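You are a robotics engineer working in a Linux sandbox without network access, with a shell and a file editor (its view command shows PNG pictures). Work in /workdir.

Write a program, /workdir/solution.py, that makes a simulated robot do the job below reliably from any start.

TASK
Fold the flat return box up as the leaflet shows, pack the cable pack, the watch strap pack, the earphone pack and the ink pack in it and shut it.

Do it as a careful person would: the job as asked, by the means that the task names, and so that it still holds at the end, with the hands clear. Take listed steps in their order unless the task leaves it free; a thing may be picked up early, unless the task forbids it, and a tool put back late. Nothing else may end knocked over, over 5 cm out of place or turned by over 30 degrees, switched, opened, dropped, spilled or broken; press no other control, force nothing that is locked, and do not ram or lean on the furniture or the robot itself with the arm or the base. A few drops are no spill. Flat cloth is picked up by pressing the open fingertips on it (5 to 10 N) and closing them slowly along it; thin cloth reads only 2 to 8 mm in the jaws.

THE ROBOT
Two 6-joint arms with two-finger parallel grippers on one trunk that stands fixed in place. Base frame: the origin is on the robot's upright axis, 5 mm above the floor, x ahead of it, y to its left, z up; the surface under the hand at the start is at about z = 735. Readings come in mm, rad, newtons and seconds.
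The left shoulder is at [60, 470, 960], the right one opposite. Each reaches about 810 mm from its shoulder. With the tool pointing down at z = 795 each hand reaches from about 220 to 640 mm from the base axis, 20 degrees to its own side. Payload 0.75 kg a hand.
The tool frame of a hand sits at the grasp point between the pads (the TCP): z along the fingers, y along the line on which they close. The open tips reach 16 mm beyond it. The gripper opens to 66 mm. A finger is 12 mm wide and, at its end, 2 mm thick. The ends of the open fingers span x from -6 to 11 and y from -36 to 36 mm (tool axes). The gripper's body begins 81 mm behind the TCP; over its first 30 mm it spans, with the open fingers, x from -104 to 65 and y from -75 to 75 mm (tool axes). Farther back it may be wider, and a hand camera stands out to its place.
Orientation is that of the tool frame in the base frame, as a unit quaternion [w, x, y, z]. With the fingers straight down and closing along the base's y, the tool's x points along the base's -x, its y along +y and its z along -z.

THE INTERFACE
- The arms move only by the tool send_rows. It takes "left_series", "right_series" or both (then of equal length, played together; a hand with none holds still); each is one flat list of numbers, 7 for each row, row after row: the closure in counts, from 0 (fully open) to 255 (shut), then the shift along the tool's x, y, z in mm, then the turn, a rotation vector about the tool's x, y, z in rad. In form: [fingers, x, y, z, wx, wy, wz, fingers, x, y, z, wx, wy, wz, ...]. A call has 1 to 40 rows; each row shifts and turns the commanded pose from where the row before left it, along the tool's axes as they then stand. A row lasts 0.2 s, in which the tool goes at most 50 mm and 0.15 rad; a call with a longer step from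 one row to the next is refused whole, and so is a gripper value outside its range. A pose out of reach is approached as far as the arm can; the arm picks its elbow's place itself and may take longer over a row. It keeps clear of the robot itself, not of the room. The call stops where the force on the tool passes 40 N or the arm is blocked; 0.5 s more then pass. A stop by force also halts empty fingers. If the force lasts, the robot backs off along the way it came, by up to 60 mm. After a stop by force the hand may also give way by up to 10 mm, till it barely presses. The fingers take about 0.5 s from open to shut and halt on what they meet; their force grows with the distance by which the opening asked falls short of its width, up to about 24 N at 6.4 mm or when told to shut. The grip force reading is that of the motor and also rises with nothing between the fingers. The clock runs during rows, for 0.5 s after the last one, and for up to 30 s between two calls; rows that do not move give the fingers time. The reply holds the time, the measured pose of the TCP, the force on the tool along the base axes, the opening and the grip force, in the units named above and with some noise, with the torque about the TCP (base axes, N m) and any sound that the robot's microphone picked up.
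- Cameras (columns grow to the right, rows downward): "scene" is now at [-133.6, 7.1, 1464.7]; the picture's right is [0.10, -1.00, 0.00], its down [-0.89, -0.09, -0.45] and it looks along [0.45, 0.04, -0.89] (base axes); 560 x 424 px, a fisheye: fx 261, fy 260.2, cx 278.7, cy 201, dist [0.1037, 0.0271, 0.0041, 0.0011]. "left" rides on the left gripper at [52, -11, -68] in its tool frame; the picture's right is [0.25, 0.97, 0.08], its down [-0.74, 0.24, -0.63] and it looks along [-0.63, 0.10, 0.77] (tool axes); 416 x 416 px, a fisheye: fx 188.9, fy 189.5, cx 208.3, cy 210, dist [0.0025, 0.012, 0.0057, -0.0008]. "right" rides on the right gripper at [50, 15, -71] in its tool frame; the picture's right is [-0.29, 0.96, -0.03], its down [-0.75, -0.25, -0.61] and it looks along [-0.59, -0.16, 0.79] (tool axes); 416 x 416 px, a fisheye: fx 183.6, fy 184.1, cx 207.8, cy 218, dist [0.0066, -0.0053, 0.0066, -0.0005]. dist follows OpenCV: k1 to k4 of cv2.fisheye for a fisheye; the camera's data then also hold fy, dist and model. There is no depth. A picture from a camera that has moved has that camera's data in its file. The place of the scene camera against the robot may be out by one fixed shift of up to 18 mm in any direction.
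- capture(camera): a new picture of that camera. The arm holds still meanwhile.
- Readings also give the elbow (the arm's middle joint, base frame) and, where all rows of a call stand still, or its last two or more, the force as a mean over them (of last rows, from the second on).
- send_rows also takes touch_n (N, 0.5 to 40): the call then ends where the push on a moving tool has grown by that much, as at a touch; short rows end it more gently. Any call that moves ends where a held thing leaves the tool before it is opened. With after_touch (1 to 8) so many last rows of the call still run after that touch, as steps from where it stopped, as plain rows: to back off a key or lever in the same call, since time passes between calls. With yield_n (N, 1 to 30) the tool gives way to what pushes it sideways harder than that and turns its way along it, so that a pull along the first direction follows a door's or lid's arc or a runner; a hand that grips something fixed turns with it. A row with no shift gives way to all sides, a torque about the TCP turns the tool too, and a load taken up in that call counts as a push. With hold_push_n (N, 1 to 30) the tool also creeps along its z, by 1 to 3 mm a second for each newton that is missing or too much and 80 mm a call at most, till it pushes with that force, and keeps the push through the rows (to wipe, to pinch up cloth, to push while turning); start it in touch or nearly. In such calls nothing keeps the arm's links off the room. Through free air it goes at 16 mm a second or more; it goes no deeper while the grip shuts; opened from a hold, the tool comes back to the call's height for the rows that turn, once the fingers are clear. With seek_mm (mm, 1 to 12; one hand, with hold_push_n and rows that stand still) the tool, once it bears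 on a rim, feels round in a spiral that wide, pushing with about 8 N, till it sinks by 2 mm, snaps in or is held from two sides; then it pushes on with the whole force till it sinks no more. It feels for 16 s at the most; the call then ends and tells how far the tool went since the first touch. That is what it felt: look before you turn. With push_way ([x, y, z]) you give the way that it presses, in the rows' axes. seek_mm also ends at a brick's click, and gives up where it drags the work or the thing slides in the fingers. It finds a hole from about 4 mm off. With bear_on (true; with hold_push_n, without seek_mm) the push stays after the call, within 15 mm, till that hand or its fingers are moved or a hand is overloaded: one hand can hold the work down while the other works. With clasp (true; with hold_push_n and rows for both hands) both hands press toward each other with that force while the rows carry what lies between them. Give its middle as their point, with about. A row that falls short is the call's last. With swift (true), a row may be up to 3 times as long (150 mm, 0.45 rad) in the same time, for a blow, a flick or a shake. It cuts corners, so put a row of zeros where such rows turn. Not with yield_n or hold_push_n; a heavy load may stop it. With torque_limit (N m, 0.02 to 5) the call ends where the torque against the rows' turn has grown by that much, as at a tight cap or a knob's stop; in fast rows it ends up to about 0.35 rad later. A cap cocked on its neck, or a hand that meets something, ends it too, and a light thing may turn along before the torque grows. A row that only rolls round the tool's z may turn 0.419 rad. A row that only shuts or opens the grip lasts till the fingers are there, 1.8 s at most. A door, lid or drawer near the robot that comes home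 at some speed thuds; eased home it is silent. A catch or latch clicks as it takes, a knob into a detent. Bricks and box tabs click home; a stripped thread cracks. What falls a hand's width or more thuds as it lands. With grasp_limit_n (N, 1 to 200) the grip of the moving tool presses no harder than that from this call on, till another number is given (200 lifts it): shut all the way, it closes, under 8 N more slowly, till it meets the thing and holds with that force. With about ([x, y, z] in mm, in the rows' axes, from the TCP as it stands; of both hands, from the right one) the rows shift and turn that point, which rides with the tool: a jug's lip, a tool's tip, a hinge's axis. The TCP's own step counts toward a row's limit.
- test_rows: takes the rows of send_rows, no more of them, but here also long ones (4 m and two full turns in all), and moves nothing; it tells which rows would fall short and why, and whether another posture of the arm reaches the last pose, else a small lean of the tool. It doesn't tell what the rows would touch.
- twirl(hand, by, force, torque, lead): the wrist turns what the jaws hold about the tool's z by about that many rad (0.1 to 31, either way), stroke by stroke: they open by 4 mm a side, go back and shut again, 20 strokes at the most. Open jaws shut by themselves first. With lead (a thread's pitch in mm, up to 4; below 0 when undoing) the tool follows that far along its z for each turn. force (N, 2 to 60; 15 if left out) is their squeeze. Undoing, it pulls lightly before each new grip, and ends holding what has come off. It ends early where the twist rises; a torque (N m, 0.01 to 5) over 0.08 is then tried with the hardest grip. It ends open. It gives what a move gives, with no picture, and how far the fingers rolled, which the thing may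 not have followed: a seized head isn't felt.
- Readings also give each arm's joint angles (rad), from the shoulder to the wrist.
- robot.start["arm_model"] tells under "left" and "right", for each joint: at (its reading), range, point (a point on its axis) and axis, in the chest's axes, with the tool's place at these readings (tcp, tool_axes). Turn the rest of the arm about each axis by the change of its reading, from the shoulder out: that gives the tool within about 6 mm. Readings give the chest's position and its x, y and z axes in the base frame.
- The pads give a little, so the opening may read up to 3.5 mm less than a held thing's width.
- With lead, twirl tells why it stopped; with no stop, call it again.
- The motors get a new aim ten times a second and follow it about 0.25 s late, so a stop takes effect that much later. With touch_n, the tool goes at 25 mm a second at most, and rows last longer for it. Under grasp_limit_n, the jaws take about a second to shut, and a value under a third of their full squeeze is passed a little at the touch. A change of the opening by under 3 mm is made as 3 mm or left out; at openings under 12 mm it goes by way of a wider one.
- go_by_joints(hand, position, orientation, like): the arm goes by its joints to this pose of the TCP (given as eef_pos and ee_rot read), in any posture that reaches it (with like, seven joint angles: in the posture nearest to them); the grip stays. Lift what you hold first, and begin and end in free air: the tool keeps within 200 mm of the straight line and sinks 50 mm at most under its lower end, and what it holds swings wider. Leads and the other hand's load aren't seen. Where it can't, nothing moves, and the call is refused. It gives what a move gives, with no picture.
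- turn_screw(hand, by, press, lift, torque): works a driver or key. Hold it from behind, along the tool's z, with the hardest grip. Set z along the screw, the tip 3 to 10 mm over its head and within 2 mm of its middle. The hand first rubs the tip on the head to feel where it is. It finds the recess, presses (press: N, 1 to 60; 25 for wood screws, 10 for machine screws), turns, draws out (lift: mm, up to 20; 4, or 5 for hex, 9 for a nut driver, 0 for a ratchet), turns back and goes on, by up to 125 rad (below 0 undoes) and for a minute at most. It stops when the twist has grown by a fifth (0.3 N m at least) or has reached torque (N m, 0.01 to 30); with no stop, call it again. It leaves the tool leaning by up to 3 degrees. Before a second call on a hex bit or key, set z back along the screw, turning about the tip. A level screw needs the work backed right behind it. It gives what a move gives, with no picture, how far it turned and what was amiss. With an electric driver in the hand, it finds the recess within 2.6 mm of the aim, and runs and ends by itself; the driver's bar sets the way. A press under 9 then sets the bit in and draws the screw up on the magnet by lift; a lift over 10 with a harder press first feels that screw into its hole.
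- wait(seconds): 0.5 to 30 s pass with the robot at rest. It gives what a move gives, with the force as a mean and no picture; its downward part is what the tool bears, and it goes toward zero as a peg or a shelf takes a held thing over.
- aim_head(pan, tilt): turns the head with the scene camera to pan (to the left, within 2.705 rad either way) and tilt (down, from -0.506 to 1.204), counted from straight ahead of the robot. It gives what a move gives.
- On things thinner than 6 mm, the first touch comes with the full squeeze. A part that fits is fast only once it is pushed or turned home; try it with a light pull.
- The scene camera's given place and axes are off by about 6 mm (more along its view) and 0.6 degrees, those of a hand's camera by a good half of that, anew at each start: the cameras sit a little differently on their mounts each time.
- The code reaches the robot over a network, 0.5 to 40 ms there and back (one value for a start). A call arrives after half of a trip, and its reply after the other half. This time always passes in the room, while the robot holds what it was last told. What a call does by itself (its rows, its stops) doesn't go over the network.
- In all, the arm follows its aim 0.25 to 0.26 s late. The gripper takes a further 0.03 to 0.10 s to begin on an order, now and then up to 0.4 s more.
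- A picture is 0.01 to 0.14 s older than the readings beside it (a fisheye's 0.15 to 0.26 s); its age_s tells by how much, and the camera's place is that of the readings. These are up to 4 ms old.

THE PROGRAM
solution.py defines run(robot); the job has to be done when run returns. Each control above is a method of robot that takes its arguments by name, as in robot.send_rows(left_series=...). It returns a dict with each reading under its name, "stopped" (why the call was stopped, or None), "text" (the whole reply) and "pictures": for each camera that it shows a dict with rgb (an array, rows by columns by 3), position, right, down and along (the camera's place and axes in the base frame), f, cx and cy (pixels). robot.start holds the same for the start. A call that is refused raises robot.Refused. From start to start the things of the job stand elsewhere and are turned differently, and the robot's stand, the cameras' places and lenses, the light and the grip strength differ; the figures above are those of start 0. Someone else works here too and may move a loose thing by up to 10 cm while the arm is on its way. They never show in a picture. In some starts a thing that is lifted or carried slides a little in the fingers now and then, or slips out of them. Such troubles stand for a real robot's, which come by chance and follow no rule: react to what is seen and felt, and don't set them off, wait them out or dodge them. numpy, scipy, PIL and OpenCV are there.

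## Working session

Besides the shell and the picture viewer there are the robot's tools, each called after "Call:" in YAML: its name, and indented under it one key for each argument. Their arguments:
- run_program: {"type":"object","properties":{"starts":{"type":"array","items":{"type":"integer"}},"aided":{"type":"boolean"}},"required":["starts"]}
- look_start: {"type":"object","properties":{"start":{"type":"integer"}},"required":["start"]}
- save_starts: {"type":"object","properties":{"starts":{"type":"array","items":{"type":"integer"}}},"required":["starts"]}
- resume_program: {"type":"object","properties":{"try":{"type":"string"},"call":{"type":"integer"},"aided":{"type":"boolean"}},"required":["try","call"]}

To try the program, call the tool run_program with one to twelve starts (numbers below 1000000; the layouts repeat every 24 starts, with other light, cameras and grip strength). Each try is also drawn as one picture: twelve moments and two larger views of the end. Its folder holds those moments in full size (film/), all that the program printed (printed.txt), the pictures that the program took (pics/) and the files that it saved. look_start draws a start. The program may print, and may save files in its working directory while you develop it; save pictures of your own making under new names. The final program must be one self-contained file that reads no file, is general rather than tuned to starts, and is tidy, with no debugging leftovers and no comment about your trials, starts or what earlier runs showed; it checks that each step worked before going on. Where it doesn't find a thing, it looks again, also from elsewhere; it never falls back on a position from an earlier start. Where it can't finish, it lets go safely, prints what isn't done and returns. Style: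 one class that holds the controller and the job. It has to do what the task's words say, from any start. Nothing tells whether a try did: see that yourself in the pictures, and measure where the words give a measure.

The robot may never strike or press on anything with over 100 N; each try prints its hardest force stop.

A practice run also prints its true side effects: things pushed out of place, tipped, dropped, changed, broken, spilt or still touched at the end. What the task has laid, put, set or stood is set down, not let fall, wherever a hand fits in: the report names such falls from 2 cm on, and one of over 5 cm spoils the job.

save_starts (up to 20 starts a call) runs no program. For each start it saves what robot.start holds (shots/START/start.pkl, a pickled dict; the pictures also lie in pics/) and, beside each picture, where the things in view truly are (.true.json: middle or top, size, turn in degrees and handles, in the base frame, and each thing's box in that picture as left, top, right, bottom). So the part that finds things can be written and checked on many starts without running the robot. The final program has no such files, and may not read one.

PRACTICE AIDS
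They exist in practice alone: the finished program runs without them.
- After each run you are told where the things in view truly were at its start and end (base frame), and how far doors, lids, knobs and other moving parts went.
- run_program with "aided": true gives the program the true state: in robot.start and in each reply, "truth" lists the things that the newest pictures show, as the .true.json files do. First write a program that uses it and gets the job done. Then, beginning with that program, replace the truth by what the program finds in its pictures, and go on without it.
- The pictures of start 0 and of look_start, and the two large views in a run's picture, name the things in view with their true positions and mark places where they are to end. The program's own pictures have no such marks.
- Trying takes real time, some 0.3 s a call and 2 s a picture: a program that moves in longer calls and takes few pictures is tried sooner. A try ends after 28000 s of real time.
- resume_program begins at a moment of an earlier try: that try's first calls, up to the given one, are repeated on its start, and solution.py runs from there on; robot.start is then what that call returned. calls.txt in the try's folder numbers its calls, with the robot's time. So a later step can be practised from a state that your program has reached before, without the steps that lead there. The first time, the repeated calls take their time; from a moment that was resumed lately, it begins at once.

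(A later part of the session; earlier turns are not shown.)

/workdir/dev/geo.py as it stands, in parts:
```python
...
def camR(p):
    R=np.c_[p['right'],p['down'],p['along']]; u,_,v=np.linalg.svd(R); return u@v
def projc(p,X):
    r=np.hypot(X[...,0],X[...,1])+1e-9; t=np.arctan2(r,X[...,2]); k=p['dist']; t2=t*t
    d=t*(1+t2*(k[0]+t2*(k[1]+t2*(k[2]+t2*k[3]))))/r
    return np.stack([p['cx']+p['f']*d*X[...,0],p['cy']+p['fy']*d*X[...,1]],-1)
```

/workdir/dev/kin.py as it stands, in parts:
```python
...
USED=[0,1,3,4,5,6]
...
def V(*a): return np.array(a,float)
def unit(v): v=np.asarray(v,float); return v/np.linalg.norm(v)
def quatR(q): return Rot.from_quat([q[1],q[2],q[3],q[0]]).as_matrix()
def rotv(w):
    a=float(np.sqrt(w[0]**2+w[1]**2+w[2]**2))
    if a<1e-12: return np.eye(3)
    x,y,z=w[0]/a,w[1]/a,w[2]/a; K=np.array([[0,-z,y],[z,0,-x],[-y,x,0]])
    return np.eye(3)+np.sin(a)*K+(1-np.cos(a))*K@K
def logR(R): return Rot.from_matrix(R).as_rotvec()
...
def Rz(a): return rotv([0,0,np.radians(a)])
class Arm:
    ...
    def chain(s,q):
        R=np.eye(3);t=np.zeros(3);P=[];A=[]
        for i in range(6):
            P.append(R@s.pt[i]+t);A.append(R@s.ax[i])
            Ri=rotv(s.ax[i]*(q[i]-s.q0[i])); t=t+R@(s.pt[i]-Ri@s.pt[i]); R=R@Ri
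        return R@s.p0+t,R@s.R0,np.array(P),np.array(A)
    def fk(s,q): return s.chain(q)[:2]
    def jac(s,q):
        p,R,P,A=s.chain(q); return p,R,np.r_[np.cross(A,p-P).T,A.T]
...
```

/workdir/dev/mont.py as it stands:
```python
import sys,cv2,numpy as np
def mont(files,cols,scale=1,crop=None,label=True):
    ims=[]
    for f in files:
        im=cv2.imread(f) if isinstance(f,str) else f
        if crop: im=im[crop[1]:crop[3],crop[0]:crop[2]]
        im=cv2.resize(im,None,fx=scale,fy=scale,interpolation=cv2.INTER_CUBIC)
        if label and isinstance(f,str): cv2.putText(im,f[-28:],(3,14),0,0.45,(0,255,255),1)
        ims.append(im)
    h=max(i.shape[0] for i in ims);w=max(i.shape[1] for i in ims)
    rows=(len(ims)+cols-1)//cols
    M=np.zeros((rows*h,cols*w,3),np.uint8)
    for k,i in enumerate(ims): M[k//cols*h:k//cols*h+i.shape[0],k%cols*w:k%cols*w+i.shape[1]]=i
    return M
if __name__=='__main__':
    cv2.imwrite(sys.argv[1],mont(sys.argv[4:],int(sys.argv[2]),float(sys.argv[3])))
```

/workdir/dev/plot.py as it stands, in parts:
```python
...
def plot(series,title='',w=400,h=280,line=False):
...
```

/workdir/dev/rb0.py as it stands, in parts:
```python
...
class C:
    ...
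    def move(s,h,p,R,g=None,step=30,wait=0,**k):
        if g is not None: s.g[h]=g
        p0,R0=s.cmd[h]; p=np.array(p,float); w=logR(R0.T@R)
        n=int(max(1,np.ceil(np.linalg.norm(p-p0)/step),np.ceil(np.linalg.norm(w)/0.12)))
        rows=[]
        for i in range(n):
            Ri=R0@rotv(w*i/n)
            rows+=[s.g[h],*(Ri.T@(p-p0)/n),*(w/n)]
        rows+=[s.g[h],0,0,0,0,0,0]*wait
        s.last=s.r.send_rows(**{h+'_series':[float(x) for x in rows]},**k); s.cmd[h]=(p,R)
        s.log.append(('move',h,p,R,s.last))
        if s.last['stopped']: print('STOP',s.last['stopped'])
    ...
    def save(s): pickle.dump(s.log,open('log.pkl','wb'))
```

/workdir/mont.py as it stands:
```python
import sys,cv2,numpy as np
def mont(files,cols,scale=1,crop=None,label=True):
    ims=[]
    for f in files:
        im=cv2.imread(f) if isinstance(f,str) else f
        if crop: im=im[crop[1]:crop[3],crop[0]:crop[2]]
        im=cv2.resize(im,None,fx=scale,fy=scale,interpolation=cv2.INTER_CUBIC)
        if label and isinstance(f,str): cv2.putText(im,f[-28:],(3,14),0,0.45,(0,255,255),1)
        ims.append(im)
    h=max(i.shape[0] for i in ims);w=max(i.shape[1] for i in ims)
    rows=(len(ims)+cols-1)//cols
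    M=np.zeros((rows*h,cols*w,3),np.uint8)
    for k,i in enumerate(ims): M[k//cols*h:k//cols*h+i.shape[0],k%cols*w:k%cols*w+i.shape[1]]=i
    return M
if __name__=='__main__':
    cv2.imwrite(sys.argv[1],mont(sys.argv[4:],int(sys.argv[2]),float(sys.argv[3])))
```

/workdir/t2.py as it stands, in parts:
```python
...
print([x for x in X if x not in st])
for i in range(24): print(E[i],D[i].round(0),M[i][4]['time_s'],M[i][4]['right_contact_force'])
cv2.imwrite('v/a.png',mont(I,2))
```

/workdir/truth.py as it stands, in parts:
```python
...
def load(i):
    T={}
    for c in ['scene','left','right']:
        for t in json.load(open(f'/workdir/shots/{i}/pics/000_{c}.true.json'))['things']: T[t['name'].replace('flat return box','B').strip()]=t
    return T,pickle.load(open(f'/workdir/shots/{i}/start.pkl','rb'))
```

View /workdir/v/a.png

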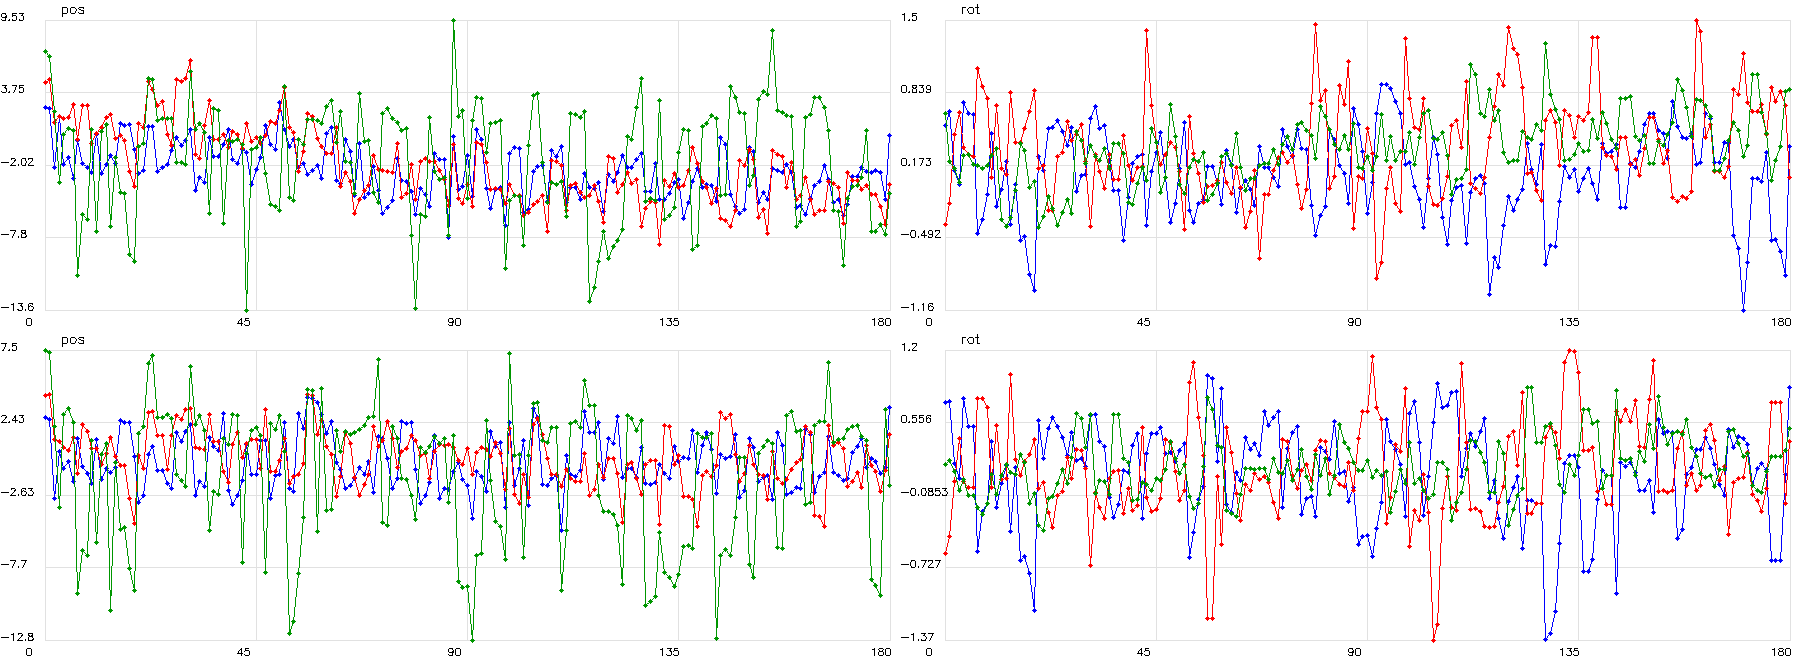

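```bash
cd /workdir; cat > dev/flatfit.py <<'E'
from kin import *; from geo import *
from scipy.ndimage import map_coordinates
HALF=[(0,-165),(32,-165),(34,-167.5),(62,-167.5),(64,-165),(81.5,-165),(84,-121),(84,-116),(88,-116),(90,-116),(90,-123.5),(120,-123.5),(129.5,-108),(129.5,-67),(131.5,-66),(131.5,66),(130.5,67),(130.5,100),(120,119),(90,119),(90,116),(82,120),(92,125),(102,135),(112,150),(118.5,163),(118.5,224),(83,237),(82,243),(75,244),(65,281),(0,281)]
def samples(half,step=5):
    P=[];N=[];I=[]
    for sg in(1,-1):
        for k,(a,b) in enumerate(zip(half[:-1],half[1:])):
            a=V(*a);b=V(*b);L=np.linalg.norm(b-a)
            if L<9: continue
            n=V(b[1]-a[1],a[0]-b[0])/L
            for t in np.linspace(2.5/L,1-2.5/L,max(2,int(L/step))): P.append(np.r_[(a+t*(b-a))*V(sg,1),0]);N.append(np.r_[n*V(sg,1),0]);I.append((k,t))
    return np.array(P),np.array(N),np.array(I)
def feat(p):
    im=cv2.GaussianBlur(p['rgb'].astype(np.float32),(0,0),0.7)
    return np.log((im[...,0]+4)/(im[...,1]+4)),im.max(2)
def fit(p,R,t,P,N,ranges=(25,14,8,4,3,3)):
    F,L=feat(p); R0,t0=R,t
    for rg in ranges:
        X=P.copy(); X[:,2]=np.where(((t-P)*N).sum(1)>0,0,3)
        uv=projc(p,(X-t)@R); T=projc(p,(X+np.cross([0,0,1],N)-t)@R)-uv; n=np.c_[T[:,1],-T[:,0]]; n/=np.linalg.norm(n,axis=1)[:,None]
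        sc=((projc(p,(X+N-t)@R)-uv)*n).sum(1); n*=np.sign(sc)[:,None]
        s=np.arange(-rg-2.5,rg+2.6,.5); g=uv[:,None]+s[None,:,None]*n[:,None]
        f=map_coordinates(F,[g[...,1],g[...,0]],order=1); l=map_coordinates(L,[g[...,1],g[...,0]],order=1)
        a,b=f[:,:-10],f[:,10:]; ok=(a>0.05)&(b<-0.15)&(l[:,:-10]>40)&(l[:,10:]>35)
        d=(f[:,3:-7]-f[:,7:-3])*ok; k=d.argmax(1); i=np.arange(len(k)); good=d[i,k]>0.1
        w=np.array([f[i,k+j] for j in range(11)]).T; w=np.clip(w[:,:-1]-w[:,1:],0,9)**2+1e-9; off=s[k]+(w*(np.arange(10)*.5+.25)).sum(1)/w.sum(1)
        if good.sum()<20: return None
        J=np.array([((projc(p,(X-t-e[:3])@(rotv(e[3:]/200)@R))-uv)*n).sum(1)/.1 for e in np.eye(6)*.1]).T[good]; o=off[good]
        x=np.zeros(6); pr=np.r_[t-t0,logR(R@R0.T)*200]
        for it in range(12):
            r=o-J@x; w=1/(1+(r/(0.4+rg*.7**it*.4))**2); Hs=J.T@(J*w[:,None])+np.eye(6)/15**2; x=np.linalg.solve(Hs,J.T@(w*o)-pr/15**2)
        t=t+x[:3]; R=rotv(x[3:]/200)@R
    return dict(R=R,t=t,good=good,r=o-J@x,sc=np.abs(sc[good]),H=Hs,uv=uv,w=w)
E
cat > t3.py <<'E'
import sys; sys.path.insert(0,'dev')
from flatfit import *; import pickle; from mont import mont
P,N,I=samples(HALF); D=[]
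for run in('004_start4','004_start9'):
    L=pickle.load(open(f'runs/{run}/log.pkl','rb')); st=L[0][1]; T={t['name']:t for t in st['truth']}; b=T['flat return box']
    d=V(*T['flat return box right side']['centre'])-T['flat return box left side']['centre']; B=Rz(np.degrees(np.arctan2(d[1],d[0]))); c=V(*b['centre'])-V(0,0,1.5)
    for e in L:
        if e[0]=='pic' and e[1]!='scene':
            p=e[2]; D.append(dict(run=run,h=e[1],p=p,last=e[3],B=B,c=c,R=B.T@camR(p),t=B.T@(p['position']-c),st={k:v for k,v in st.items() if k!='pictures'}))
for it in range(5):
    S=np.zeros(len(P));W=np.zeros(len(P))+.1
    for d in D:
        f=d['f']=fit(d['p'],d['R'],d['t'],P,N,(25,14,8,4,3,3) if it==0 else (4,3))
        if f: d['R'],d['t']=f['R'],f['t']; S[f['good']]+=f['r']*f['sc']*f['w']; W[f['good']]+=f['sc']**2*f['w']
    n=len(P)//2; s=(S[:n]+S[n:])/(W[:n]+W[n:]); P=P+N*np.r_[s,s][:,None]*1.3
    print(np.mean([np.median(np.abs(d['f']['r'])) for d in D if d['f']]),sum(d['f'] is None for d in D))
pickle.dump((D,P,N,I),open('cal.pkl','wb'))
g=np.stack(np.meshgrid(np.arange(-150,150,1/4),np.arange(300,-180,-1/4)),-1); g=np.concatenate([g,0*g[...,:1]+3],-1).astype(np.float32)
A=0;Wt=1e-9
for d in D:
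    if not d['f'] or np.median(np.abs(d['f']['r']))>.25: continue
    m=projc(d['p'],(g-d['t'])@d['R']).astype(np.float32); rgb=d['p']['rgb']
    ok=cv2.erode((cv2.blur(rgb.max(2),(3,3))>55).astype(np.float32),np.ones((9,9)))
    r=np.linalg.norm(g-d['t'],axis=2); w=(cv2.remap(ok,m,None,1)*(d['t'][2]/r)**6*(200/r)**3)[...,None]
    A=A+cv2.remap(rgb[:,:,::-1],m,None,cv2.INTER_CUBIC)*w; Wt=Wt+w
M=(A/Wt).astype(np.float32); np.save('mosaic.npy',M)
M=((A+A[:,::-1])/(Wt+Wt[:,::-1])).astype(np.float32)
im=np.clip((M-40)*2.2,0,255).astype(np.uint8)
for x in range(-140,150,10):
    for y in range(-170,300,10): cv2.circle(im,((x+150)*4,(300-y)*4),1,(255,255,255) if x%50 and y%50 else (0,0,255),-1)
for p in P: cv2.circle(im,(int((p[0]+150)*4+.5),int((300-p[1])*4+.5)),1,(255,0,0),-1)
cv2.imwrite('v/a.png',cv2.rotate(im[:,600:],cv2.ROTATE_90_CLOCKWISE))
for k in np.unique(I[:,0]):
    j=np.where(I[:n,0]==k)[0]; print(int(k),P[j[0],:2],P[j[len(j)//2],:2],P[j[-1],:2])
E
time python3 t3.py
```

```text
0.17433862383758642 20
0.10923229237894928 20
0.09293122819885387 20
0.0868951620471726 20
0.08477911440164722 20
0 [   2.5  -163.69] [  18.7  -163.72] [  29.5  -164.41]
2 [  36.5 -166.7] [  48.   -166.83] [  59.5  -166.83]
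4 [  66.5  -164.18] [  72.75 -163.96] [  79.   -163.24]
5 [  79.13 -162.36] [  82.49 -140.19] [  83.26 -123.46]
10 [  92.5  -123.93] [ 107.5  -123.99] [ 117.5  -123.61]
11 [ 120.98 -121.17] [ 124.03 -115.31] [ 126.95 -109.37]
12 [ 128.78 -105.5 ] [129.77 -84.93] [129.63 -69.5 ]
14 [131.09 -63.5 ] [131.57   2.54] [131.43  63.5 ]
16 [129.77  69.5 ] [129.66  86.3 ] [129.58  97.5 ]
17 [128.57 101.79] [123.62 111.78] [121.06 116.73]
18 [117.5  119.72] [102.5 120. ] [ 92.5  119.67]
21 [ 83.8  121.99] [ 89.57 124.26] [ 89.57 124.26]
22 [ 93.93 126.61] [100.73 132.73] [100.73 132.73]
23 [104.07 136.62] [107.77 141.98] [111.26 147.49]
24 [113.66 151.96] [117.88 160.51] [117.88 160.51]
25 [119.  165.5] [119.04 196.05] [118.4 221.5]
26 [115.8  223.89] [100.62 230.14] [ 85.33 236.08]
29 [ 76.33 246.95] [ 71.35 262.86] [ 65.63 278.58]
30 [ 62.5  280.22] [ 32.5  280.56] [  2.5  280.53]
real	0m37.097s
user	0m34.291s
sys	0m5.909s
```

View /workdir/v/a.png

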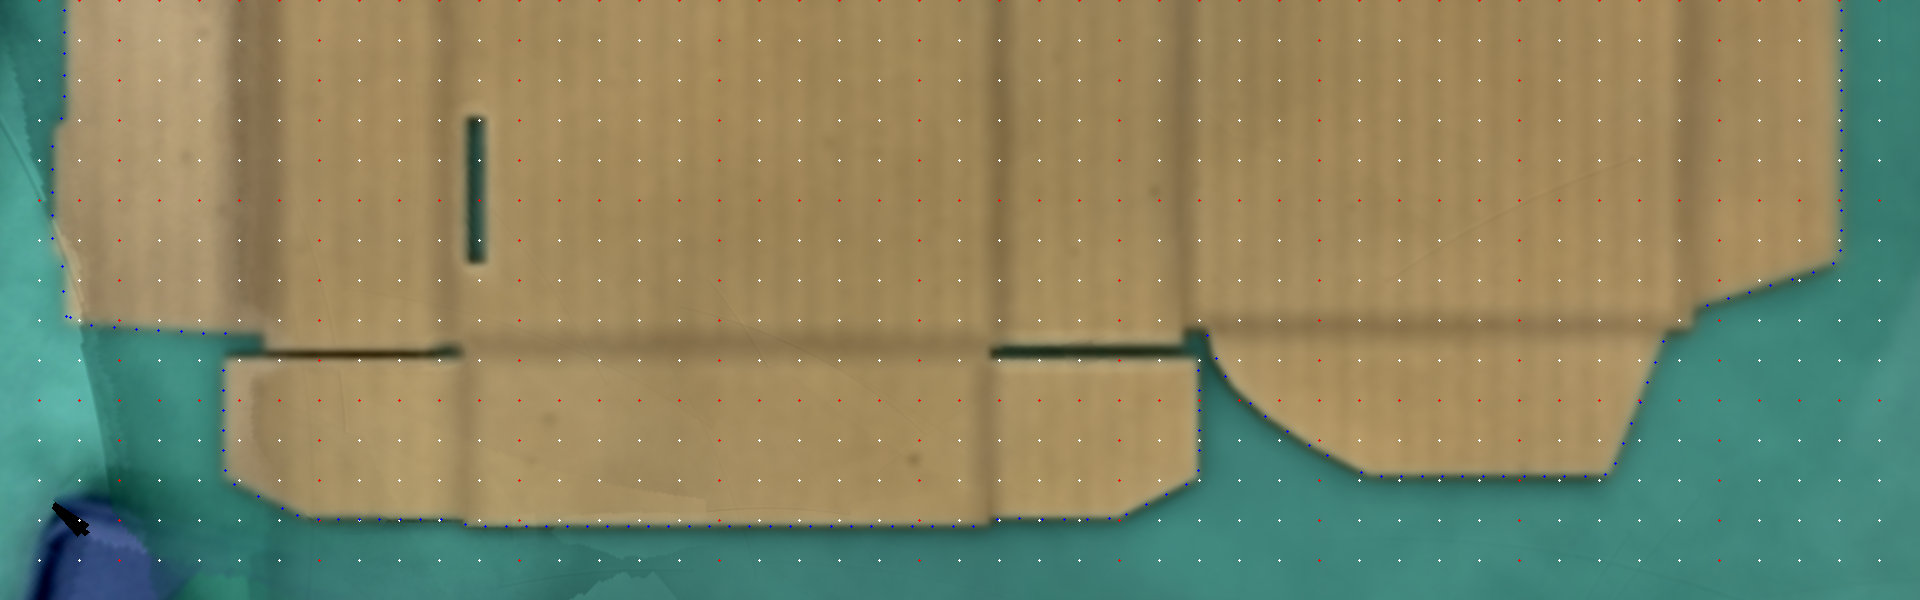

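```bash
cd /workdir; cat > t4.py <<'E'
import sys; sys.path.insert(0,'dev')
from flatfit import *; import pickle; from mont import mont; from plot import *
from scipy.optimize import least_squares
D,P,N,I=pickle.load(open('cal.pkl','rb'))
def grav(a,q):
    p,R,Pt,A=a.chain(q)
    ms=[(1,0.8,Pt[1]*.3+Pt[2]*.7),(2,0.32,Pt[2]*.6+Pt[4]*.4),(3,0.41,Pt[2]*.15+Pt[4]*.85),(4,0.12,Pt[4]*.6+Pt[5]*.4),(5,0.6,p+R@V(-5,0,-100))]
    return np.array([sum(m*9.81e-3*A[j]@np.cross(c-Pt[j],[0,0,-1]) for k,m,c in ms if k>=j) for j in range(6)])
IM=[]
for run in('004_start4','004_start9'):
  for h in('right','left'):
    S=[d for d in D if d['run']==run and d['h']==h and d['f'] and np.median(np.abs(d['f']['r']))<.2 and d['f']['good'].sum()>50]
    if len(S)<5: print(run,h,len(S)); continue
    a=Arm(S[0]['st'],h)
    for d in S:
        p=V(*d['last'][h+'_eef_pos']);R=quatR(d['last'][h+'_ee_rot']); d['q']=a.ik(p,R,np.array(d['last'][h+'_joint angles'])[USED])[0]; d['g']=grav(a,d['q'])
        d['m']=(R.T@(d['p']['position']-p),R.T@camR(d['p'])); d['W']=np.linalg.cholesky(np.linalg.inv(np.linalg.inv(d['f']['H'])*.3**2+np.eye(6)*.3**2)).T
    mt=np.mean([d['m'][0] for d in S],0); mR=Rot.from_matrix([d['m'][1] for d in S]).mean().as_matrix()
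    print(run,h,len(S),mt,np.std([d['m'][0] for d in S],0))
    def res(x):
        E=[]
        for d in S:
            p,R=a.fk(d['q']+(x[:6]+x[6:12]*d['g']+x[12:18]*np.tanh(d['g']/V(1,.1,.1,.03,.03,.005)))/1000)
            t=p+R@(mt+x[18:21]); Rc=R@rotv(x[21:24]/1000)@mR; B=rotv([0,0,x[27]/1000])@d['B']
            E.append(np.r_[B.T@(t-d['c']-x[24:27])-(d['t']-V(0,1.5,0)),logR(B.T@Rc@d['R'].T)*200])
        return np.array(E)
    for name,sg in(('none',[1e-3]*18),('off',[30]*6+[1e-3]*12),('sag',[30]*6+[1e-3]+[50]*5+[1e-3]*6),('back',[30]*6+[1e-3]+[50]*5+[1e-3,1e-3,1e-3,20,20,20])):
        sg=np.r_[sg,[2.5]*3,[6]*3,[.5]*3,3]
        s=least_squares(lambda x:np.r_[np.concatenate([d['W']@e for d,e in zip(S,res(x))]),x/sg],np.zeros(28),x_scale=sg,loss='soft_l1',f_scale=2,max_nfev=15); x=s.x; E=res(x)
        print(' ',name,np.sqrt((E**2).mean(0))*V(1,1,1,.286,.286,.286))
        if name in('sag','back'):print('    off',x[:6],'sag',x[7:12],'bk',x[15:18],'cam',x[18:24])
    Q=np.array([np.linalg.solve(a.jac(d['q'])[2],np.r_[d['B']@e[:3]+np.cross(d['B']@e[3:]/200,-a.fk(d['q'])[1]@mt),d['B']@e[3:]/200])*-1000 for d,e in zip(S,E)])
    print('    joint resid',np.median(np.abs(Q),0)*1.5)
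    IM+=[plot([(np.array([d['g'][j] if j else d['q'][0] for d in S]),Q[:,j])],f'{run}{h}{j}',310,220) for j in range(6)]
cv2.imwrite('v/a.png',mont(IM,6))
E
time python3 t4.py
```

```text
004_start4 right 45 [ 47.53  17.19 -73.26] [0.15 0.17 0.16]
  none [2.06 1.37 1.57 0.61 1.09 0.37]
  off [0.87 0.52 0.76 0.11 0.19 0.08]
  sag [0.86 0.52 0.76 0.11 0.19 0.09]
    off [  2.09   4.18  -6.66  10.19 -19.31  50.66] sag [-0.16 -0.13 -3.21 -0.62 -3.45] bk [-0. -0. -0.] cam [ 2.57 -2.12 -0.71 -2.63 -0.61  2.35]
  back [0.86 0.51 0.75 0.11 0.19 0.09]
    off [  2.06   4.32  -6.67  10.22 -19.35  50.58] sag [-0.17 -0.13  0.84 -0.1   7.5 ] bk [-0.7  -0.09 -0.21] cam [ 2.57 -2.11 -0.72 -2.63 -0.61  2.35]
    joint resid [1.84 2.   4.   2.3  5.87 3.73]
004_start4 left 20 [ 44.2  -13.55 -68.02] [0.14 0.16 0.12]
  none [1.04 0.76 1.07 0.59 0.48 0.26]
  off [0.61 0.4  0.44 0.08 0.14 0.06]
  sag [0.64 0.84 0.7  0.24 0.25 0.14]
    off [ -5.61   6.3    3.22   9.    18.2  -32.88] sag [  0.8   -5.11 -11.63  -1.73  -0.07] bk [-0. -0. -0.] cam [0.48 0.74 0.46 0.98 0.63 1.09]
  back [0.65 0.86 0.72 0.26 0.25 0.11]
    off [ -5.6    6.17   3.13   8.68  17.83 -32.98] sag [ 0.81 -4.9  -6.95 -0.6  -0.01] bk [-2.37 -0.72 -1.64] cam [0.41 0.76 0.4  0.89 0.55 1.09]
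    joint resid [2.88 3.74 7.4  8.14 7.05 5.07]
004_start9 right 45 [ 51.3   17.48 -73.89] [0.17 0.16 0.14]
  none [4.89 5.41 4.72 3.72 3.42 1.63]
  off [1.18 0.72 1.4  0.22 0.25 0.12]
  sag [1.29 0.82 1.41 0.25 0.28 0.12]
    off [  41.81   18.61  -12.55 -115.01  -14.51   37.13] sag [-0.43  2.28 -8.93 -3.11 26.99] bk [ 0. -0.  0.] cam [-3.66 -1.63 -3.68 -1.9   2.99  1.54]
  back [1.23 0.68 1.39 0.19 0.26 0.12]
    off [  38.39   12.1    -9.5  -115.75  -16.45   36.25] sag [-0.19  3.75 -7.8  15.04  4.23] bk [ 0.82 -2.37  0.64] cam [-3.29 -1.58 -3.47 -1.39  2.18  1.42]
    joint resid [2.56 4.64 7.87 3.64 6.47 5.6 ]
004_start9 left 0
real	0m26.688s
user	0m26.755s
sys	0m0.084s
```

```bash
cd /workdir; python3 - <<'E'
s=open('t4.py').read()
s=s[:s.index('    def res(x)')]+'''
    def res(x):
        E=[]
        for d in S:
            dq=(x[:6]+x[6:12]*d['g']+x[12:18]*np.tanh(d['g']/V(1,.1,.1,.03,.03,.005))+x[34:40]*(d['q']-a.q0))/1000
            R=a.fk(d['q']+dq)[1]; p=a.fk(d['q']+dq+x[28:34]/1000)[0]
            t=p+R@(mt+x[18:21]); Rc=R@rotv(x[21:24]/1000)@mR; B=rotv([x[40]/1000,x[41]/1000,x[27]/1000])@d['B']
            E.append(np.r_[B.T@(t-d['c']-x[24:27])-(d['t']-V(0,1.5,0))*(1+x[42]/1000),logR(B.T@Rc@d['R'].T)*200])
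        return np.array(E)
    for name,on in(('off',{}),('base',{(24,27):10,(40,42):10}),('scale',{(42,43):10}),('sag',{(7,12):30}),('back',{(7,12):30,(15,18):20}),('sep',{(28,34):40}),('gain',{(34,40):20})):
        sg=np.zeros(43); sg[:6]=50; sg[18:28]=np.r_[[2.5]*3,[6]*3,[.5]*3,3]
        for (i,j),v in on.items(): sg[i:j]=v
        k=np.where(sg>0)[0]
        def X(z): x=np.zeros(43); x[k]=z*sg[k]; return x
        s=least_squares(lambda z:np.r_[np.concatenate([d['W']@e for d,e in zip(S,res(X(z)))]),z],np.zeros(len(k)),method='lm'); x=X(s.x); E=res(x)
        print(' ',name,round(s.cost),np.sqrt((E**2).mean(0))*V(1,1,1,.286,.286,.286),'off',x[:6].round(0),x[18:21],[x[i:j].round(1) for i,j in on])
'''
open('t5.py','w').write(s)
E
time python3 t5.py
```

```text
004_start4 right 45 [ 47.53  17.19 -73.26] [0.15 0.17 0.16]
  off 183 [0.86 0.52 0.76 0.11 0.19 0.09] off [  6.   2.  -5.  10. -19.  52.] [ 2.6  -2.16 -0.62] []
  base 128 [0.85 0.49 0.66 0.11 0.18 0.09] off [ -4.   5.  -7.   8. -20.  52.] [ 2.49 -2.18 -0.7 ] [array([ 6.4, -0.8, -0.4]), array([-3.7, -0.1])]
  scale 177 [0.83 0.5  0.76 0.11 0.19 0.09] off [  5.   2.  -5.  10. -19.  52.] [ 2.77 -2.13 -0.76] [array([1.9])]
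  sag 181 [0.85 0.52 0.76 0.11 0.19 0.09] off [  6.   3.  -6.  10. -19.  52.] [ 2.6  -2.16 -0.77] [array([-0.1,  0.1, -2.9, -1.5, -5.9])]
  back 180 [0.85 0.52 0.76 0.11 0.19 0.09] off [  6.   3.  -6.  10. -20.  51.] [ 2.6  -2.16 -0.78] [array([-0.1,  0.1,  0.9, -1. ,  3.4]), array([-0.7, -0.1, -0.2])]
  sep 168 [0.84 0.51 0.78 0.11 0.18 0.09] off [  7.   0.  -5.  11. -19.  53.] [ 2.62 -2.15 -0.81] [array([-1.4,  3.4,  0.1, -2.5, -1.1,  0.1])]
  gain 178 [0.84 0.51 0.75 0.11 0.19 0.09] off [  6.   3.  -6.  10. -20.  52.] [ 2.64 -2.17 -0.85] [array([-1.3, -2.1, -1.4,  0.8, -0.8,  0.1])]
004_start4 left 20 [ 44.2  -13.55 -68.02] [0.14 0.16 0.12]
  off 47 [0.61 0.41 0.44 0.08 0.14 0.06] off [ -6.   5.  -6.  12.  15. -33.] [0.24 1.31 2.98] []
  base 44 [0.6  0.4  0.42 0.07 0.14 0.06] off [ -3.  10.  -6.  12.  15. -33.] [0.26 1.3  2.9 ] [array([-2.7,  0.2, -3.5]), array([4.3, 3.5])]
  scale 47 [0.62 0.42 0.41 0.08 0.14 0.06] off [ -6.   5.  -6.  12.  15. -33.] [0.2  1.31 3.01] [array([-1.])]
  sag 41 [0.59 0.43 0.41 0.07 0.13 0.05] off [ -6.   4.  -0.  11.  16. -33.] [0.28 1.26 2.59] [array([ 0.2, -2.1, -5.2, -2.5, -8.9])]
  back 41 [0.58 0.43 0.41 0.07 0.13 0.05] off [ -6.   4.   0.  11.  15. -33.] [0.28 1.26 2.59] [array([ 0.2, -2.1, -6.4, -3.9,  8.2]), array([ 0.2,  0.2, -0.6])]
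  sep 43 [0.6  0.44 0.4  0.07 0.14 0.06] off [ -4.   2.  -4.  11.  15. -32.] [0.28 1.38 3.01] [array([-3.1,  2.5, -1.3,  2.3, -0.8,  0. ])]
  gain 42 [0.6  0.4  0.39 0.06 0.13 0.06] off [ -6.   5.  -8.  12.  16. -34.] [0.27 1.29 2.51] [array([-1.7,  1.8,  2.2,  2.1,  2. ,  0. ])]
004_start9 right 45 [ 51.3   17.48 -73.89] [0.17 0.16 0.14]
  off 762 [1.21 0.73 1.4  0.22 0.25 0.13] off [  42.   14.   -1. -115.  -16.   36.] [-3.35 -1.61 -3.25] []
  base 222 [0.95 0.61 0.69 0.1  0.19 0.1 ] off [  28.   12.    3. -105.  -16.   34.] [-3.21 -1.56 -2.54] [array([ 0.8, -5.5, -1.1]), array([ 9.8, 10. ])]
  scale 742 [1.2  0.75 1.4  0.21 0.25 0.13] off [  41.   14.   -1. -116.  -16.   36.] [-3.02 -1.59 -3.54] [array([3.6])]
  sag 737 [1.24 0.69 1.39 0.21 0.24 0.13] off [  42.   15.   -9. -116.  -17.   36.] [-3.3  -1.64 -3.56] [array([-0.3,  3. , -5.8, -1.3, 22.2])]
  back 728 [1.23 0.7  1.39 0.2  0.25 0.13] off [  42.   15.   -8. -116.  -16.   36.] [-3.29 -1.64 -3.57] [array([ -0.2,   2.8, -10.1,  12.3,   7.2]), array([ 0.8, -1.9,  0.4])]
  sep 501 [1.01 0.71 1.15 0.15 0.21 0.13] off [  25.   11.    3. -119.  -16.   28.] [-3.29 -1.6  -3.4 ] [array([13.2,  2.5, -2.7, 12.9,  4.5, -0. ])]
  gain 719 [1.14 0.77 1.39 0.21 0.25 0.14] off [  41.   18.   -3. -116.  -16.   36.] [-3.15 -1.66 -4.24] [array([-6.2, -3.6, -1.7,  1.7,  1.7, -0.2])]
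004_start9 left 0
real	0m26.104s
user	0m26.182s
sys	0m0.092s
```

```bash
cd /workdir; cat > dev/rb.py <<'E'
from kin import *
import pickle,time
H=('left','right')
def true_pose(a,q,c):
    p,R=a.fk(q+c[:6]); B=rotv([c[9],c[10],0]); return B@(p-a.pt[1])+a.pt[1]+c[6:9],B@R
class C:
    def __init__(s,robot,cal=None,state=None):
        s.r=robot; s.last=robot.start; s.log=[]; s.out=open('out.txt','w'); s.n=0
        if state:
            S=pickle.load(open(f'/workdir/runs/{state[0]}/state_{state[1]}.pkl','rb')); s.__dict__.update(S); return
        s.arm={h:Arm(robot.start,h) for h in H}; s.cal=cal or {h:np.zeros(17) for h in H}
        s.cmd={h:s.read(h) for h in H}; s.g={'left':0,'right':0}
        s.lead={h:np.array([[-2.5,-19,-9,-5,-2,-4],[2.5,10,10,5,4,4]])/1000 for h in H}
        s.qd={h:s.q(h) for h in H}; s.dir={h:np.zeros(6) for h in H}; s.goal={h:s.pose(h) for h in H}
    def mark(s):
        pickle.dump({k:v for k,v in s.__dict__.items() if k not in('r','last','log','out')},open(f'state_{s.n}.pkl','wb')); s.say('MARK',s.n)
    def say(s,*a): print(*a,file=s.out,flush=True)
    def call(s,name,**k):
        r=getattr(s.r,name)(**k); s.n+=1
        if 'time_s' in r: s.last=r
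        elif 'truth' in r: s.last=dict(s.last,truth=r['truth'])
        return r
    def read(s,h): return np.array(s.last[h+'_eef_pos']),quatR(s.last[h+'_ee_rot'])
    def q(s,h):
        q=np.array(s.last[h+'_joint angles'])[USED]; p,R=s.read(h); pp,RR,J=s.arm[h].jac(q); W=V(10,10,10,1000,1000,1000)
        J=J*W[:,None]; return q+np.linalg.solve(J.T@J+np.eye(6)*1500**2,J.T@(np.r_[p-pp,logR(R@RR.T)]*W))
    def pose(s,h): return true_pose(s.arm[h],s.q(h),s.cal[h])
    def ik(s,h,p,R,q):
        a=s.arm[h];c=s.cal[h];B=rotv([c[9],c[10],0]); q,e=a.ik(B.T@(p-a.pt[1]-c[6:9])+a.pt[1],B.T@R,q+c[:6]); return q-c[:6],e
    def rows(s,h,path):
        out=[]
        for p,R,g in path:
            q,e=s.ik(h,p,R,s.qd[h])
            if e>1: s.say('unreachable',h,p,round(e,1),q)
            s.dir[h]=np.clip(s.dir[h]+(q-s.qd[h])/0.001,-1,1); s.qd[h]=q; s.goal[h]=(p,R); s.g[h]=g
            u=(s.dir[h]+1)/2; s.qc=q+s.lead[h][0]*(1-u)+s.lead[h][1]*u
            pc,Rc=s.arm[h].fk(s.qc); p0,R0=s.cmd[h]; out.append([g,*(R0.T@(pc-p0)),*logR(R0.T@Rc)]); s.cmd[h]=(pc,Rc)
        return out
    def play(s,paths,**k):
        n=max(len(p) for p in paths.values()); rows={h:s.rows(h,p+[p[-1]]*(n-len(p))) for h,p in paths.items()}
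        for i in range(0,n,40):
            s.call('send_rows',**{h+'_series':[float(x) for r in R[i:i+40] for x in r] for h,R in rows.items()},**k)
            if s.last['stopped']: s.say('STOP',s.last['stopped'])
            for l in s.last['text'].split('\n'):
                if not l.startswith(('left','right','time','chest','head')): s.say('   >>',l)
        s.log.append(('move',s.n,dict(s.goal),dict(s.cmd),{h:s.pose(h) for h in H},s.last))
    def line(s,a,b,step=30,turn=0.11):
        (p0,R0,g0),(p,R,g)=a,b; w=logR(R0.T@R)
        n=int(max(1,np.ceil(np.linalg.norm(p-p0)/step),np.ceil(np.linalg.norm(w)/turn)))
        return [(p0+(p-p0)*i/n,R0@rotv(w*i/n),g0+(g-g0)*i/n) for i in range(1,n+1)]
    def path(s,h,pts,step=30,turn=0.11):
        a=(*s.goal[h],s.g[h]);P=[]
        for b in pts: b=(V(*b[0]),b[1],b[2] if len(b)>2 and b[2] is not None else a[2]); P+=s.line(a,b,step,turn); a=b
        return P
    def move(s,h,p,R,g=None,step=30,wait=0,**k):
        P=s.path(h,[(p,R,g)],step); s.play({h:P+[P[-1]]*wait},**k)
    def err(s,h): return s.pose(h)[0]-s.goal[h][0]
    def settle(s,h,tol=0.7,n=4):
        for i in range(n):
            if np.linalg.norm(s.err(h))<tol: break
            e=s.qd[h]-s.q(h)
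            for j in range(6):
                if abs(s.dir[h][j])>.9: s.lead[h][int(s.dir[h][j]>0),j]+=e[j]*.8
                if abs(e[j])>.001: s.dir[h][j]=np.sign(e[j])
            s.move(h,*s.goal[h])
    def pic(s,c):
        r=s.call('capture',camera=c); s.log.append(('pic',s.n,c,r['pictures'][c],s.last))
        import cv2; cv2.imwrite(f'p{s.n:04d}_{c}.png',r['pictures'][c]['rgb'][:,:,::-1]); return r['pictures'][c]
    def save(s): pickle.dump(s.log,open('log.pkl','wb'))
    def truth(s): return {t['name'].replace('flat return box','').strip():t for t in s.last.get('truth',[])}
    def box(s):
        T=s.truth(); b=T['']; a=b['yaw']
        if 'right side' in T and 'left side' in T: d=V(*T['right side']['pivot'])-T['left side']['pivot']; a=np.degrees(np.arctan2(d[1],d[0]))
        return V(*b['centre'])-V(0,0,1.5),Rz(a)
    def tell(s,tag,h):
        T=s.truth(); b=T.get('',{})
        s.say(s.n,tag,'err',s.err(h).round(1),'F',s.last[h+'_contact_force'],'gap',s.last[h+'_finger_gap'],'box',b.get('centre'),b.get('yaw'),b.get('tilt'),' '.join(''.join(w[0] for w in k.split())+'=%.0f'%t['now'] for k,t in sorted(T.items()) if abs(t.get('now',0))>.5))
def tool(z,y):
    z=unit(z); y=unit(V(*y)-z*(z@V(*y))); return np.c_[np.cross(y,z),y,z]
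E
python3 - <<'E'
s=open('/workdir/t4.py').read()
s=s[:s.index('    def res(x)')].replace("IM=[]","from rb import true_pose\nCAL={}")+'''
    sg=np.r_[[.05]*6,[6]*3,.01,.01,[2.5]*3,[.006]*3]
    def res(z):
        x=z*sg;E=[]
        for d in S:
            p,R=true_pose(a,d['q'],x); t=p+R@(mt+x[11:14]); Rc=R@rotv(x[14:17])@mR; B=d['B']
            E.append(d['W']@np.r_[B.T@(t-d['c'])-(d['t']-V(0,1.5,0)),logR(B.T@Rc@d['R'].T)*200])
        return np.r_[np.concatenate(E),z]
    CAL.setdefault(run[-1],{})[h]=least_squares(res,np.zeros(17),method='lm').x*sg
pickle.dump(CAL,open('cal4.pkl','wb'))
'''
exec(s)
E
cat > solution.py <<'E'
import sys; sys.path.insert(0,'/workdir/dev')
from rb import *
def run(robot):
    c=C(robot,pickle.load(open('/workdir/cal4.pkl','rb'))['4'])
    o,B=c.box(); W=lambda *p:o+B@V(*p)
    c.call('aim_head',pan=-0.3,tilt=1.0); c.pic('scene')
    RL=B@tool([0.55,0,-0.83],[0,1,0]); 
    if (RL.T@c.goal['left'][1]).trace()<(RL@Rz(180)).T.dot(c.goal['left'][1]).trace(): RL=RL@Rz(180)
    tip=lambda p,R:p-R[:,2]*16
    c.move('left',tip(W(-20,0,60),RL),RL,255); c.tell('L','left')
    for z in (15,10,6,3,0,-3,-6,-9):
        c.move('left',tip(W(-20,0,z),RL),RL,step=10); c.tell(f'L{z}','left')
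    R=B@tool([-0.5,0,-0.87],[-1,0,0])
    f=lambda p,R:p-R@V(0,-34,16)
    c.move('right',f(W(142,0,60),R),R,0); c.tell('R','right')
    for z in (15,10,6,3,0,-2,-4):
        c.move('right',f(W(142,0,z),R),R,step=10); c.tell(f'R{z}','right')
    c.pic('right'); c.pic('left'); c.mark()
    for x in (138,134,131,128,125):
        c.move('right',f(W(x,0,-1),R),R,step=3); c.tell(f'x{x}','right')
    c.pic('right'); c.pic('left')
    for a in (5,10,20,30,45):
        r=38; c.move('right',f(W(86.5+r*np.cos(np.radians(a)),0,r*np.sin(np.radians(a))),R),R,step=3); c.tell(f'a{a}','right')
    c.pic('right'); c.pic('left'); c.pic('scene'); c.mark()
    c.save()
E
cat > last.sh <<'E'
#!/bin/bash
# usage: last.sh [cols] [scale] : prints out.txt of the newest run and draws its pictures
d=$(ls -dt /workdir/runs/*/ | head -1); echo $d; cat $d/out.txt; python3 /workdir/mont.py /workdir/v/a.png ${1:-4} ${2:-1.1} $d/p0*.png
E
chmod +x last.sh
```

```text
004_start4 right 45 [ 47.53  17.19 -73.26] [0.15 0.17 0.16]
004_start4 left 20 [ 44.2  -13.55 -68.02] [0.14 0.16 0.12]
004_start9 right 45 [ 51.3   17.48 -73.89] [0.17 0.16 0.14]
004_start9 left 0
```

Call:
run_program:
  starts: [4]
  aided: true

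```text
start 4: the program ran to its end; ended at 29 s after 36 calls; force stops 1, the hardest at 43 N; side effects: flat box is still touched; picture: runs/005_start4/film.png
truly, at the start (base frame, mm): flat return box middle [315.0, -120.0, 736.0], turned -89.0 degrees; cable pack middle [302.0, 94.0, 747.0], turned -144.0 degrees; flat return box inside top [317.0, -120.0, 737.0], turned -89.0 degrees; watch strap pack middle [304.0, 173.0, 747.0], turned -143.0 degrees; earphone pack middle [401.0, 96.0, 748.0], turned 105.0 degrees; ink pack middle [413.0, 186.0, 748.0], turned 105.0 degrees; flat return box back wall middle [407.0, -119.0, 736.0], turned to -0.0 degrees (shut 90.0, open 0.0); flat return box right side middle [317.0, -229.0, 736.0], turned to 0.0 degrees (shut 90.0, open 0.0); flat return box front wall middle [223.0, -121.0, 736.0], turned to -0.0 degrees (shut 90.0, open 0.0); flat return box left side middle [314.0, -11.0, 736.0], turned to 0.0 degrees (shut 90.0, open 0.0); flat return box wall top middle [198.0, -122.0, 736.0], turned to -0.0 degrees (shut 90.0, open 0.0); flat return box right back ear middle [408.0, -227.0, 736.0], turned to 0.0 degrees (shut 90.0, open 0.0); flat return box right front ear middle [223.0, -230.0, 736.0], turned to -0.0 degrees (shut 90.0, open 0.0); flat return box left back ear middle [405.0, -10.0, 736.0], turned to 0.0 degrees (shut 90.0, open 0.0); flat return box inner wall middle [172.0, -122.0, 736.0], turned to 0.0 degrees (shut 90.0, open 0.0); flat return box left front ear middle [219.0, -12.0, 736.0], turned to -0.0 degrees (shut 90.0, open 0.0)
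truly, at the end (base frame, mm): flat return box middle [321.0, -128.0, 736.0], turned -89.0 degrees; cable pack middle [302.0, 94.0, 747.0], turned -144.0 degrees; flat return box inside top [322.0, -128.0, 737.0], turned -89.0 degrees; watch strap pack middle [304.0, 173.0, 747.0], turned -143.0 degrees; earphone pack middle [401.0, 96.0, 748.0], turned 105.0 degrees; ink pack middle [413.0, 186.0, 748.0], turned 105.0 degrees; flat return box right side middle [323.0, -237.0, 736.0], turned to 0.0 degrees (shut 90.0, open 0.0); flat return box left side middle [318.0, -19.0, 736.0], turned to 0.0 degrees (shut 90.0, open 0.0); flat return box back wall middle [412.0, -126.0, 736.0], turned to 0.0 degrees (shut 90.0, open 0.0); flat return box front wall middle [229.0, -131.0, 736.0], turned to 0.0 degrees (shut 90.0, open 0.0); flat return box right front ear middle [229.0, -240.0, 736.0], turned to 0.7 degrees (shut 90.0, open 0.0); flat return box right back ear middle [415.0, -235.0, 736.0], turned to 0.3 degrees (shut 90.0, open 0.0); flat return box left back ear middle [409.0, -17.0, 736.0], turned to 0.0 degrees (shut 90.0, open 0.0); flat return box wall top middle [203.0, -131.0, 736.0], turned to -0.0 degrees (shut 90.0, open 0.0); flat return box left front ear middle [224.0, -22.0, 736.0], turned to 0.0 degrees (shut 90.0, open 0.0); flat return box inner wall middle [178.0, -132.0, 736.0], turned to -0.0 degrees (shut 90.0, open 0.0)
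truly, parts that move: flat return box back wall turns from 90 (shut) to 0 (open) degrees: -0 at the start, -0 to -0 on the way, 0 at the end; flat return box right side turns from 90 (shut) to 0 (open) degrees: 0 at the start, -0.1 to 0 on the way, 0 at the end; flat return box front wall turns from 90 (shut) to 0 (open) degrees: -0 at the start, -0 to -0 on the way, 0 at the end; flat return box left side turns from 90 (shut) to 0 (open) degrees: 0 at the start, 0 to 0 on the way, 0 at the end; flat return box wall top turns from 90 (shut) to 0 (open) degrees: -0 at the start, -0 to -0 on the way, -0 at the end; flat return box right back ear turns from 90 (shut) to 0 (open) degrees: 0 at the start, 0 to 0.3 on the way, 0.3 at the end; flat return box right front ear turns from 90 (shut) to 0 (open) degrees: -0 at the start, -0 to 0.7 on the way, 0.7 at the end; flat return box left back ear turns from 90 (shut) to 0 (open) degrees: 0 at the start, 0 to 0 on the way, 0 at the end
```

```bash
cd /workdir; ./last.sh 4 0.9 | cut -c1-220
```

```text
/workdir/runs/005_start4/
3 L err [-1.2  1.2 -3.9] F [-2.5, 4.2, 1.8] gap 0.0 box [315.0, -120.0, 736.0] -89.0 0 
4 L15 err [ 0.2  0.8 -3. ] F [-2.6, 4.6, 2.6] gap 0.0 box [315.0, -120.0, 736.0] -89.0 0 
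5 L10 err [ 0.5  0.2 -2.2] F [-3.4, 5.3, 3.9] gap 0.0 box [315.0, -120.0, 736.0] -89.0 0 
6 L6 err [ 1.2 -0.8  1.8] F [-2.4, 3.6, 5.1] gap 0.0 box [316.0, -121.0, 736.0] -89.0 0 
7 L3 err [ 1.7 -2.   4.4] F [-3.3, 5.9, 8.1] gap 0.0 box [316.0, -123.0, 736.0] -89.0 0 
8 L0 err [ 2.5 -4.1  7.4] F [-3.8, 6.2, 10.9] gap 0.0 box [317.0, -125.0, 736.0] -89.0 0 
9 L-3 err [ 2.8 -4.7 10.4] F [-3.0, 7.1, 13.2] gap 0.0 box [318.0, -125.0, 736.0] -89.0 0 
10 L-6 err [ 3.6 -5.8 13.3] F [-4.1, 8.1, 14.5] gap 0.0 box [318.0, -127.0, 736.0] -89.0 0 
11 L-9 err [ 4.3 -7.5 16.1] F [-4.5, 8.7, 17.3] gap 0.0 box [319.0, -128.0, 736.0] -89.0 0 
12 R err [-0.   0.2  3.7] F [1.4, 1.1, 1.6] gap 66.1 box [319.0, -129.0, 736.0] -89.0 0 
13 R15 err [-2.4  1.4  2.6] F [0.8, -0.3, 1.2] gap 66.1 box [319.0, -129.0, 736.0] -89.0 0 
14 R10 err [-2.2  1.8  2.1] F [-0.5, 0.0, 1.3] gap 66.1 box [319.0, -129.0, 736.0] -89.0 0 
15 R6 err [-3.4  1.2  1.5] F [-2.4, -0.1, 1.2] gap 66.1 box [319.0, -129.0, 736.0] -89.0 0 
16 R3 err [0.3 2.4 2. ] F [-2.5, -1.1, 1.9] gap 66.1 box [319.0, -129.0, 736.0] -89.0 0 
17 R0 err [1.1 1.5 3. ] F [-2.2, -1.0, 2.3] gap 66.1 box [319.0, -129.0, 736.0] -89.0 0 
18 R-2 err [1.2 1.6 4. ] F [-7.7, -7.6, 12.6] gap 66.1 box [319.0, -129.0, 736.0] -89.0 0 
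19 R-4 err [1.7 1.4 5.9] F [-10.9, -10.9, 22.8] gap 65.8 box [319.0, -129.0, 736.0] -89.0 0 
MARK 21
22 x138 err [ 3.1 -2.2  3. ] F [-2.1, -5.9, 0.7] gap 66.1 box [320.0, -129.0, 736.0] -89.0 0 
23 x134 err [ 3.8 -6.3  2.9] F [-10.2, -16.0, 22.0] gap 66.1 box [320.0, -129.0, 736.0] -89.0 0 
24 x131 err [ 4.4 -9.2  2.5] F [-11.9, -21.2, 27.1] gap 66.1 box [321.0, -128.0, 736.0] -89.0 0 rfe=1
STOP stopped in row 1 (right hand): the force on the tool passed its limit at 43 N (the readings are from after the stop); the commanded pose is now the measured one
   >> stops so far: 1, the hardest at 43 N
   >> stopped in row 1 (right hand): the force on the tool passed its limit at 43 N (the readings are from after the stop); the commanded pose is now the measured one
25 x128 err [  4.5 -12.2   2.8] F [-2.4, -2.5, 6.9] gap 65.8 box [321.0, -128.0, 736.0] -89.0 0 rfe=1
   >> stops so far: 1, the hardest at 43 N
26 x125 err [  4.5 -15.2   2.7] F [-0.6, -3.4, 8.1] gap 65.8 box [321.0, -128.0, 736.0] -89.0 0 rfe=1
   >> stops so far: 1, the hardest at 43 N
29 a5 err [  5.4 -11.    7.6] F [0.8, 1.5, -2.6] gap 66.1 box [321.0, -128.0, 736.0] -89.0 0 rfe=1
   >> stops so far: 1, the hardest at 43 N
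30 a10 err [  5.2 -12.1   7.4] F [0.2, 0.1, -3.1] gap 66.1 box [321.0, -128.0, 736.0] -89.0 0 rfe=1
   >> stops so far: 1, the hardest at 43 N
31 a20 err [  5.  -13.3   7.3] F [-0.4, 0.3, -2.2] gap 66.1 box [321.0, -128.0, 736.0] -89.0 0 rfe=1
   >> stops so far: 1, the hardest at 43 N
32 a30 err [  4.  -14.    7.5] F [-0.5, 0.2, -3.5] gap 66.1 box [321.0, -128.0, 736.0] -89.0 0 rfe=1
   >> stops so far: 1, the hardest at 43 N
33 a45 err [  3.9 -14.2   6.4] F [0.2, -0.4, -2.2] gap 66.1 box [321.0, -128.0, 736.0] -89.0 0 rfe=1
MARK 36
```

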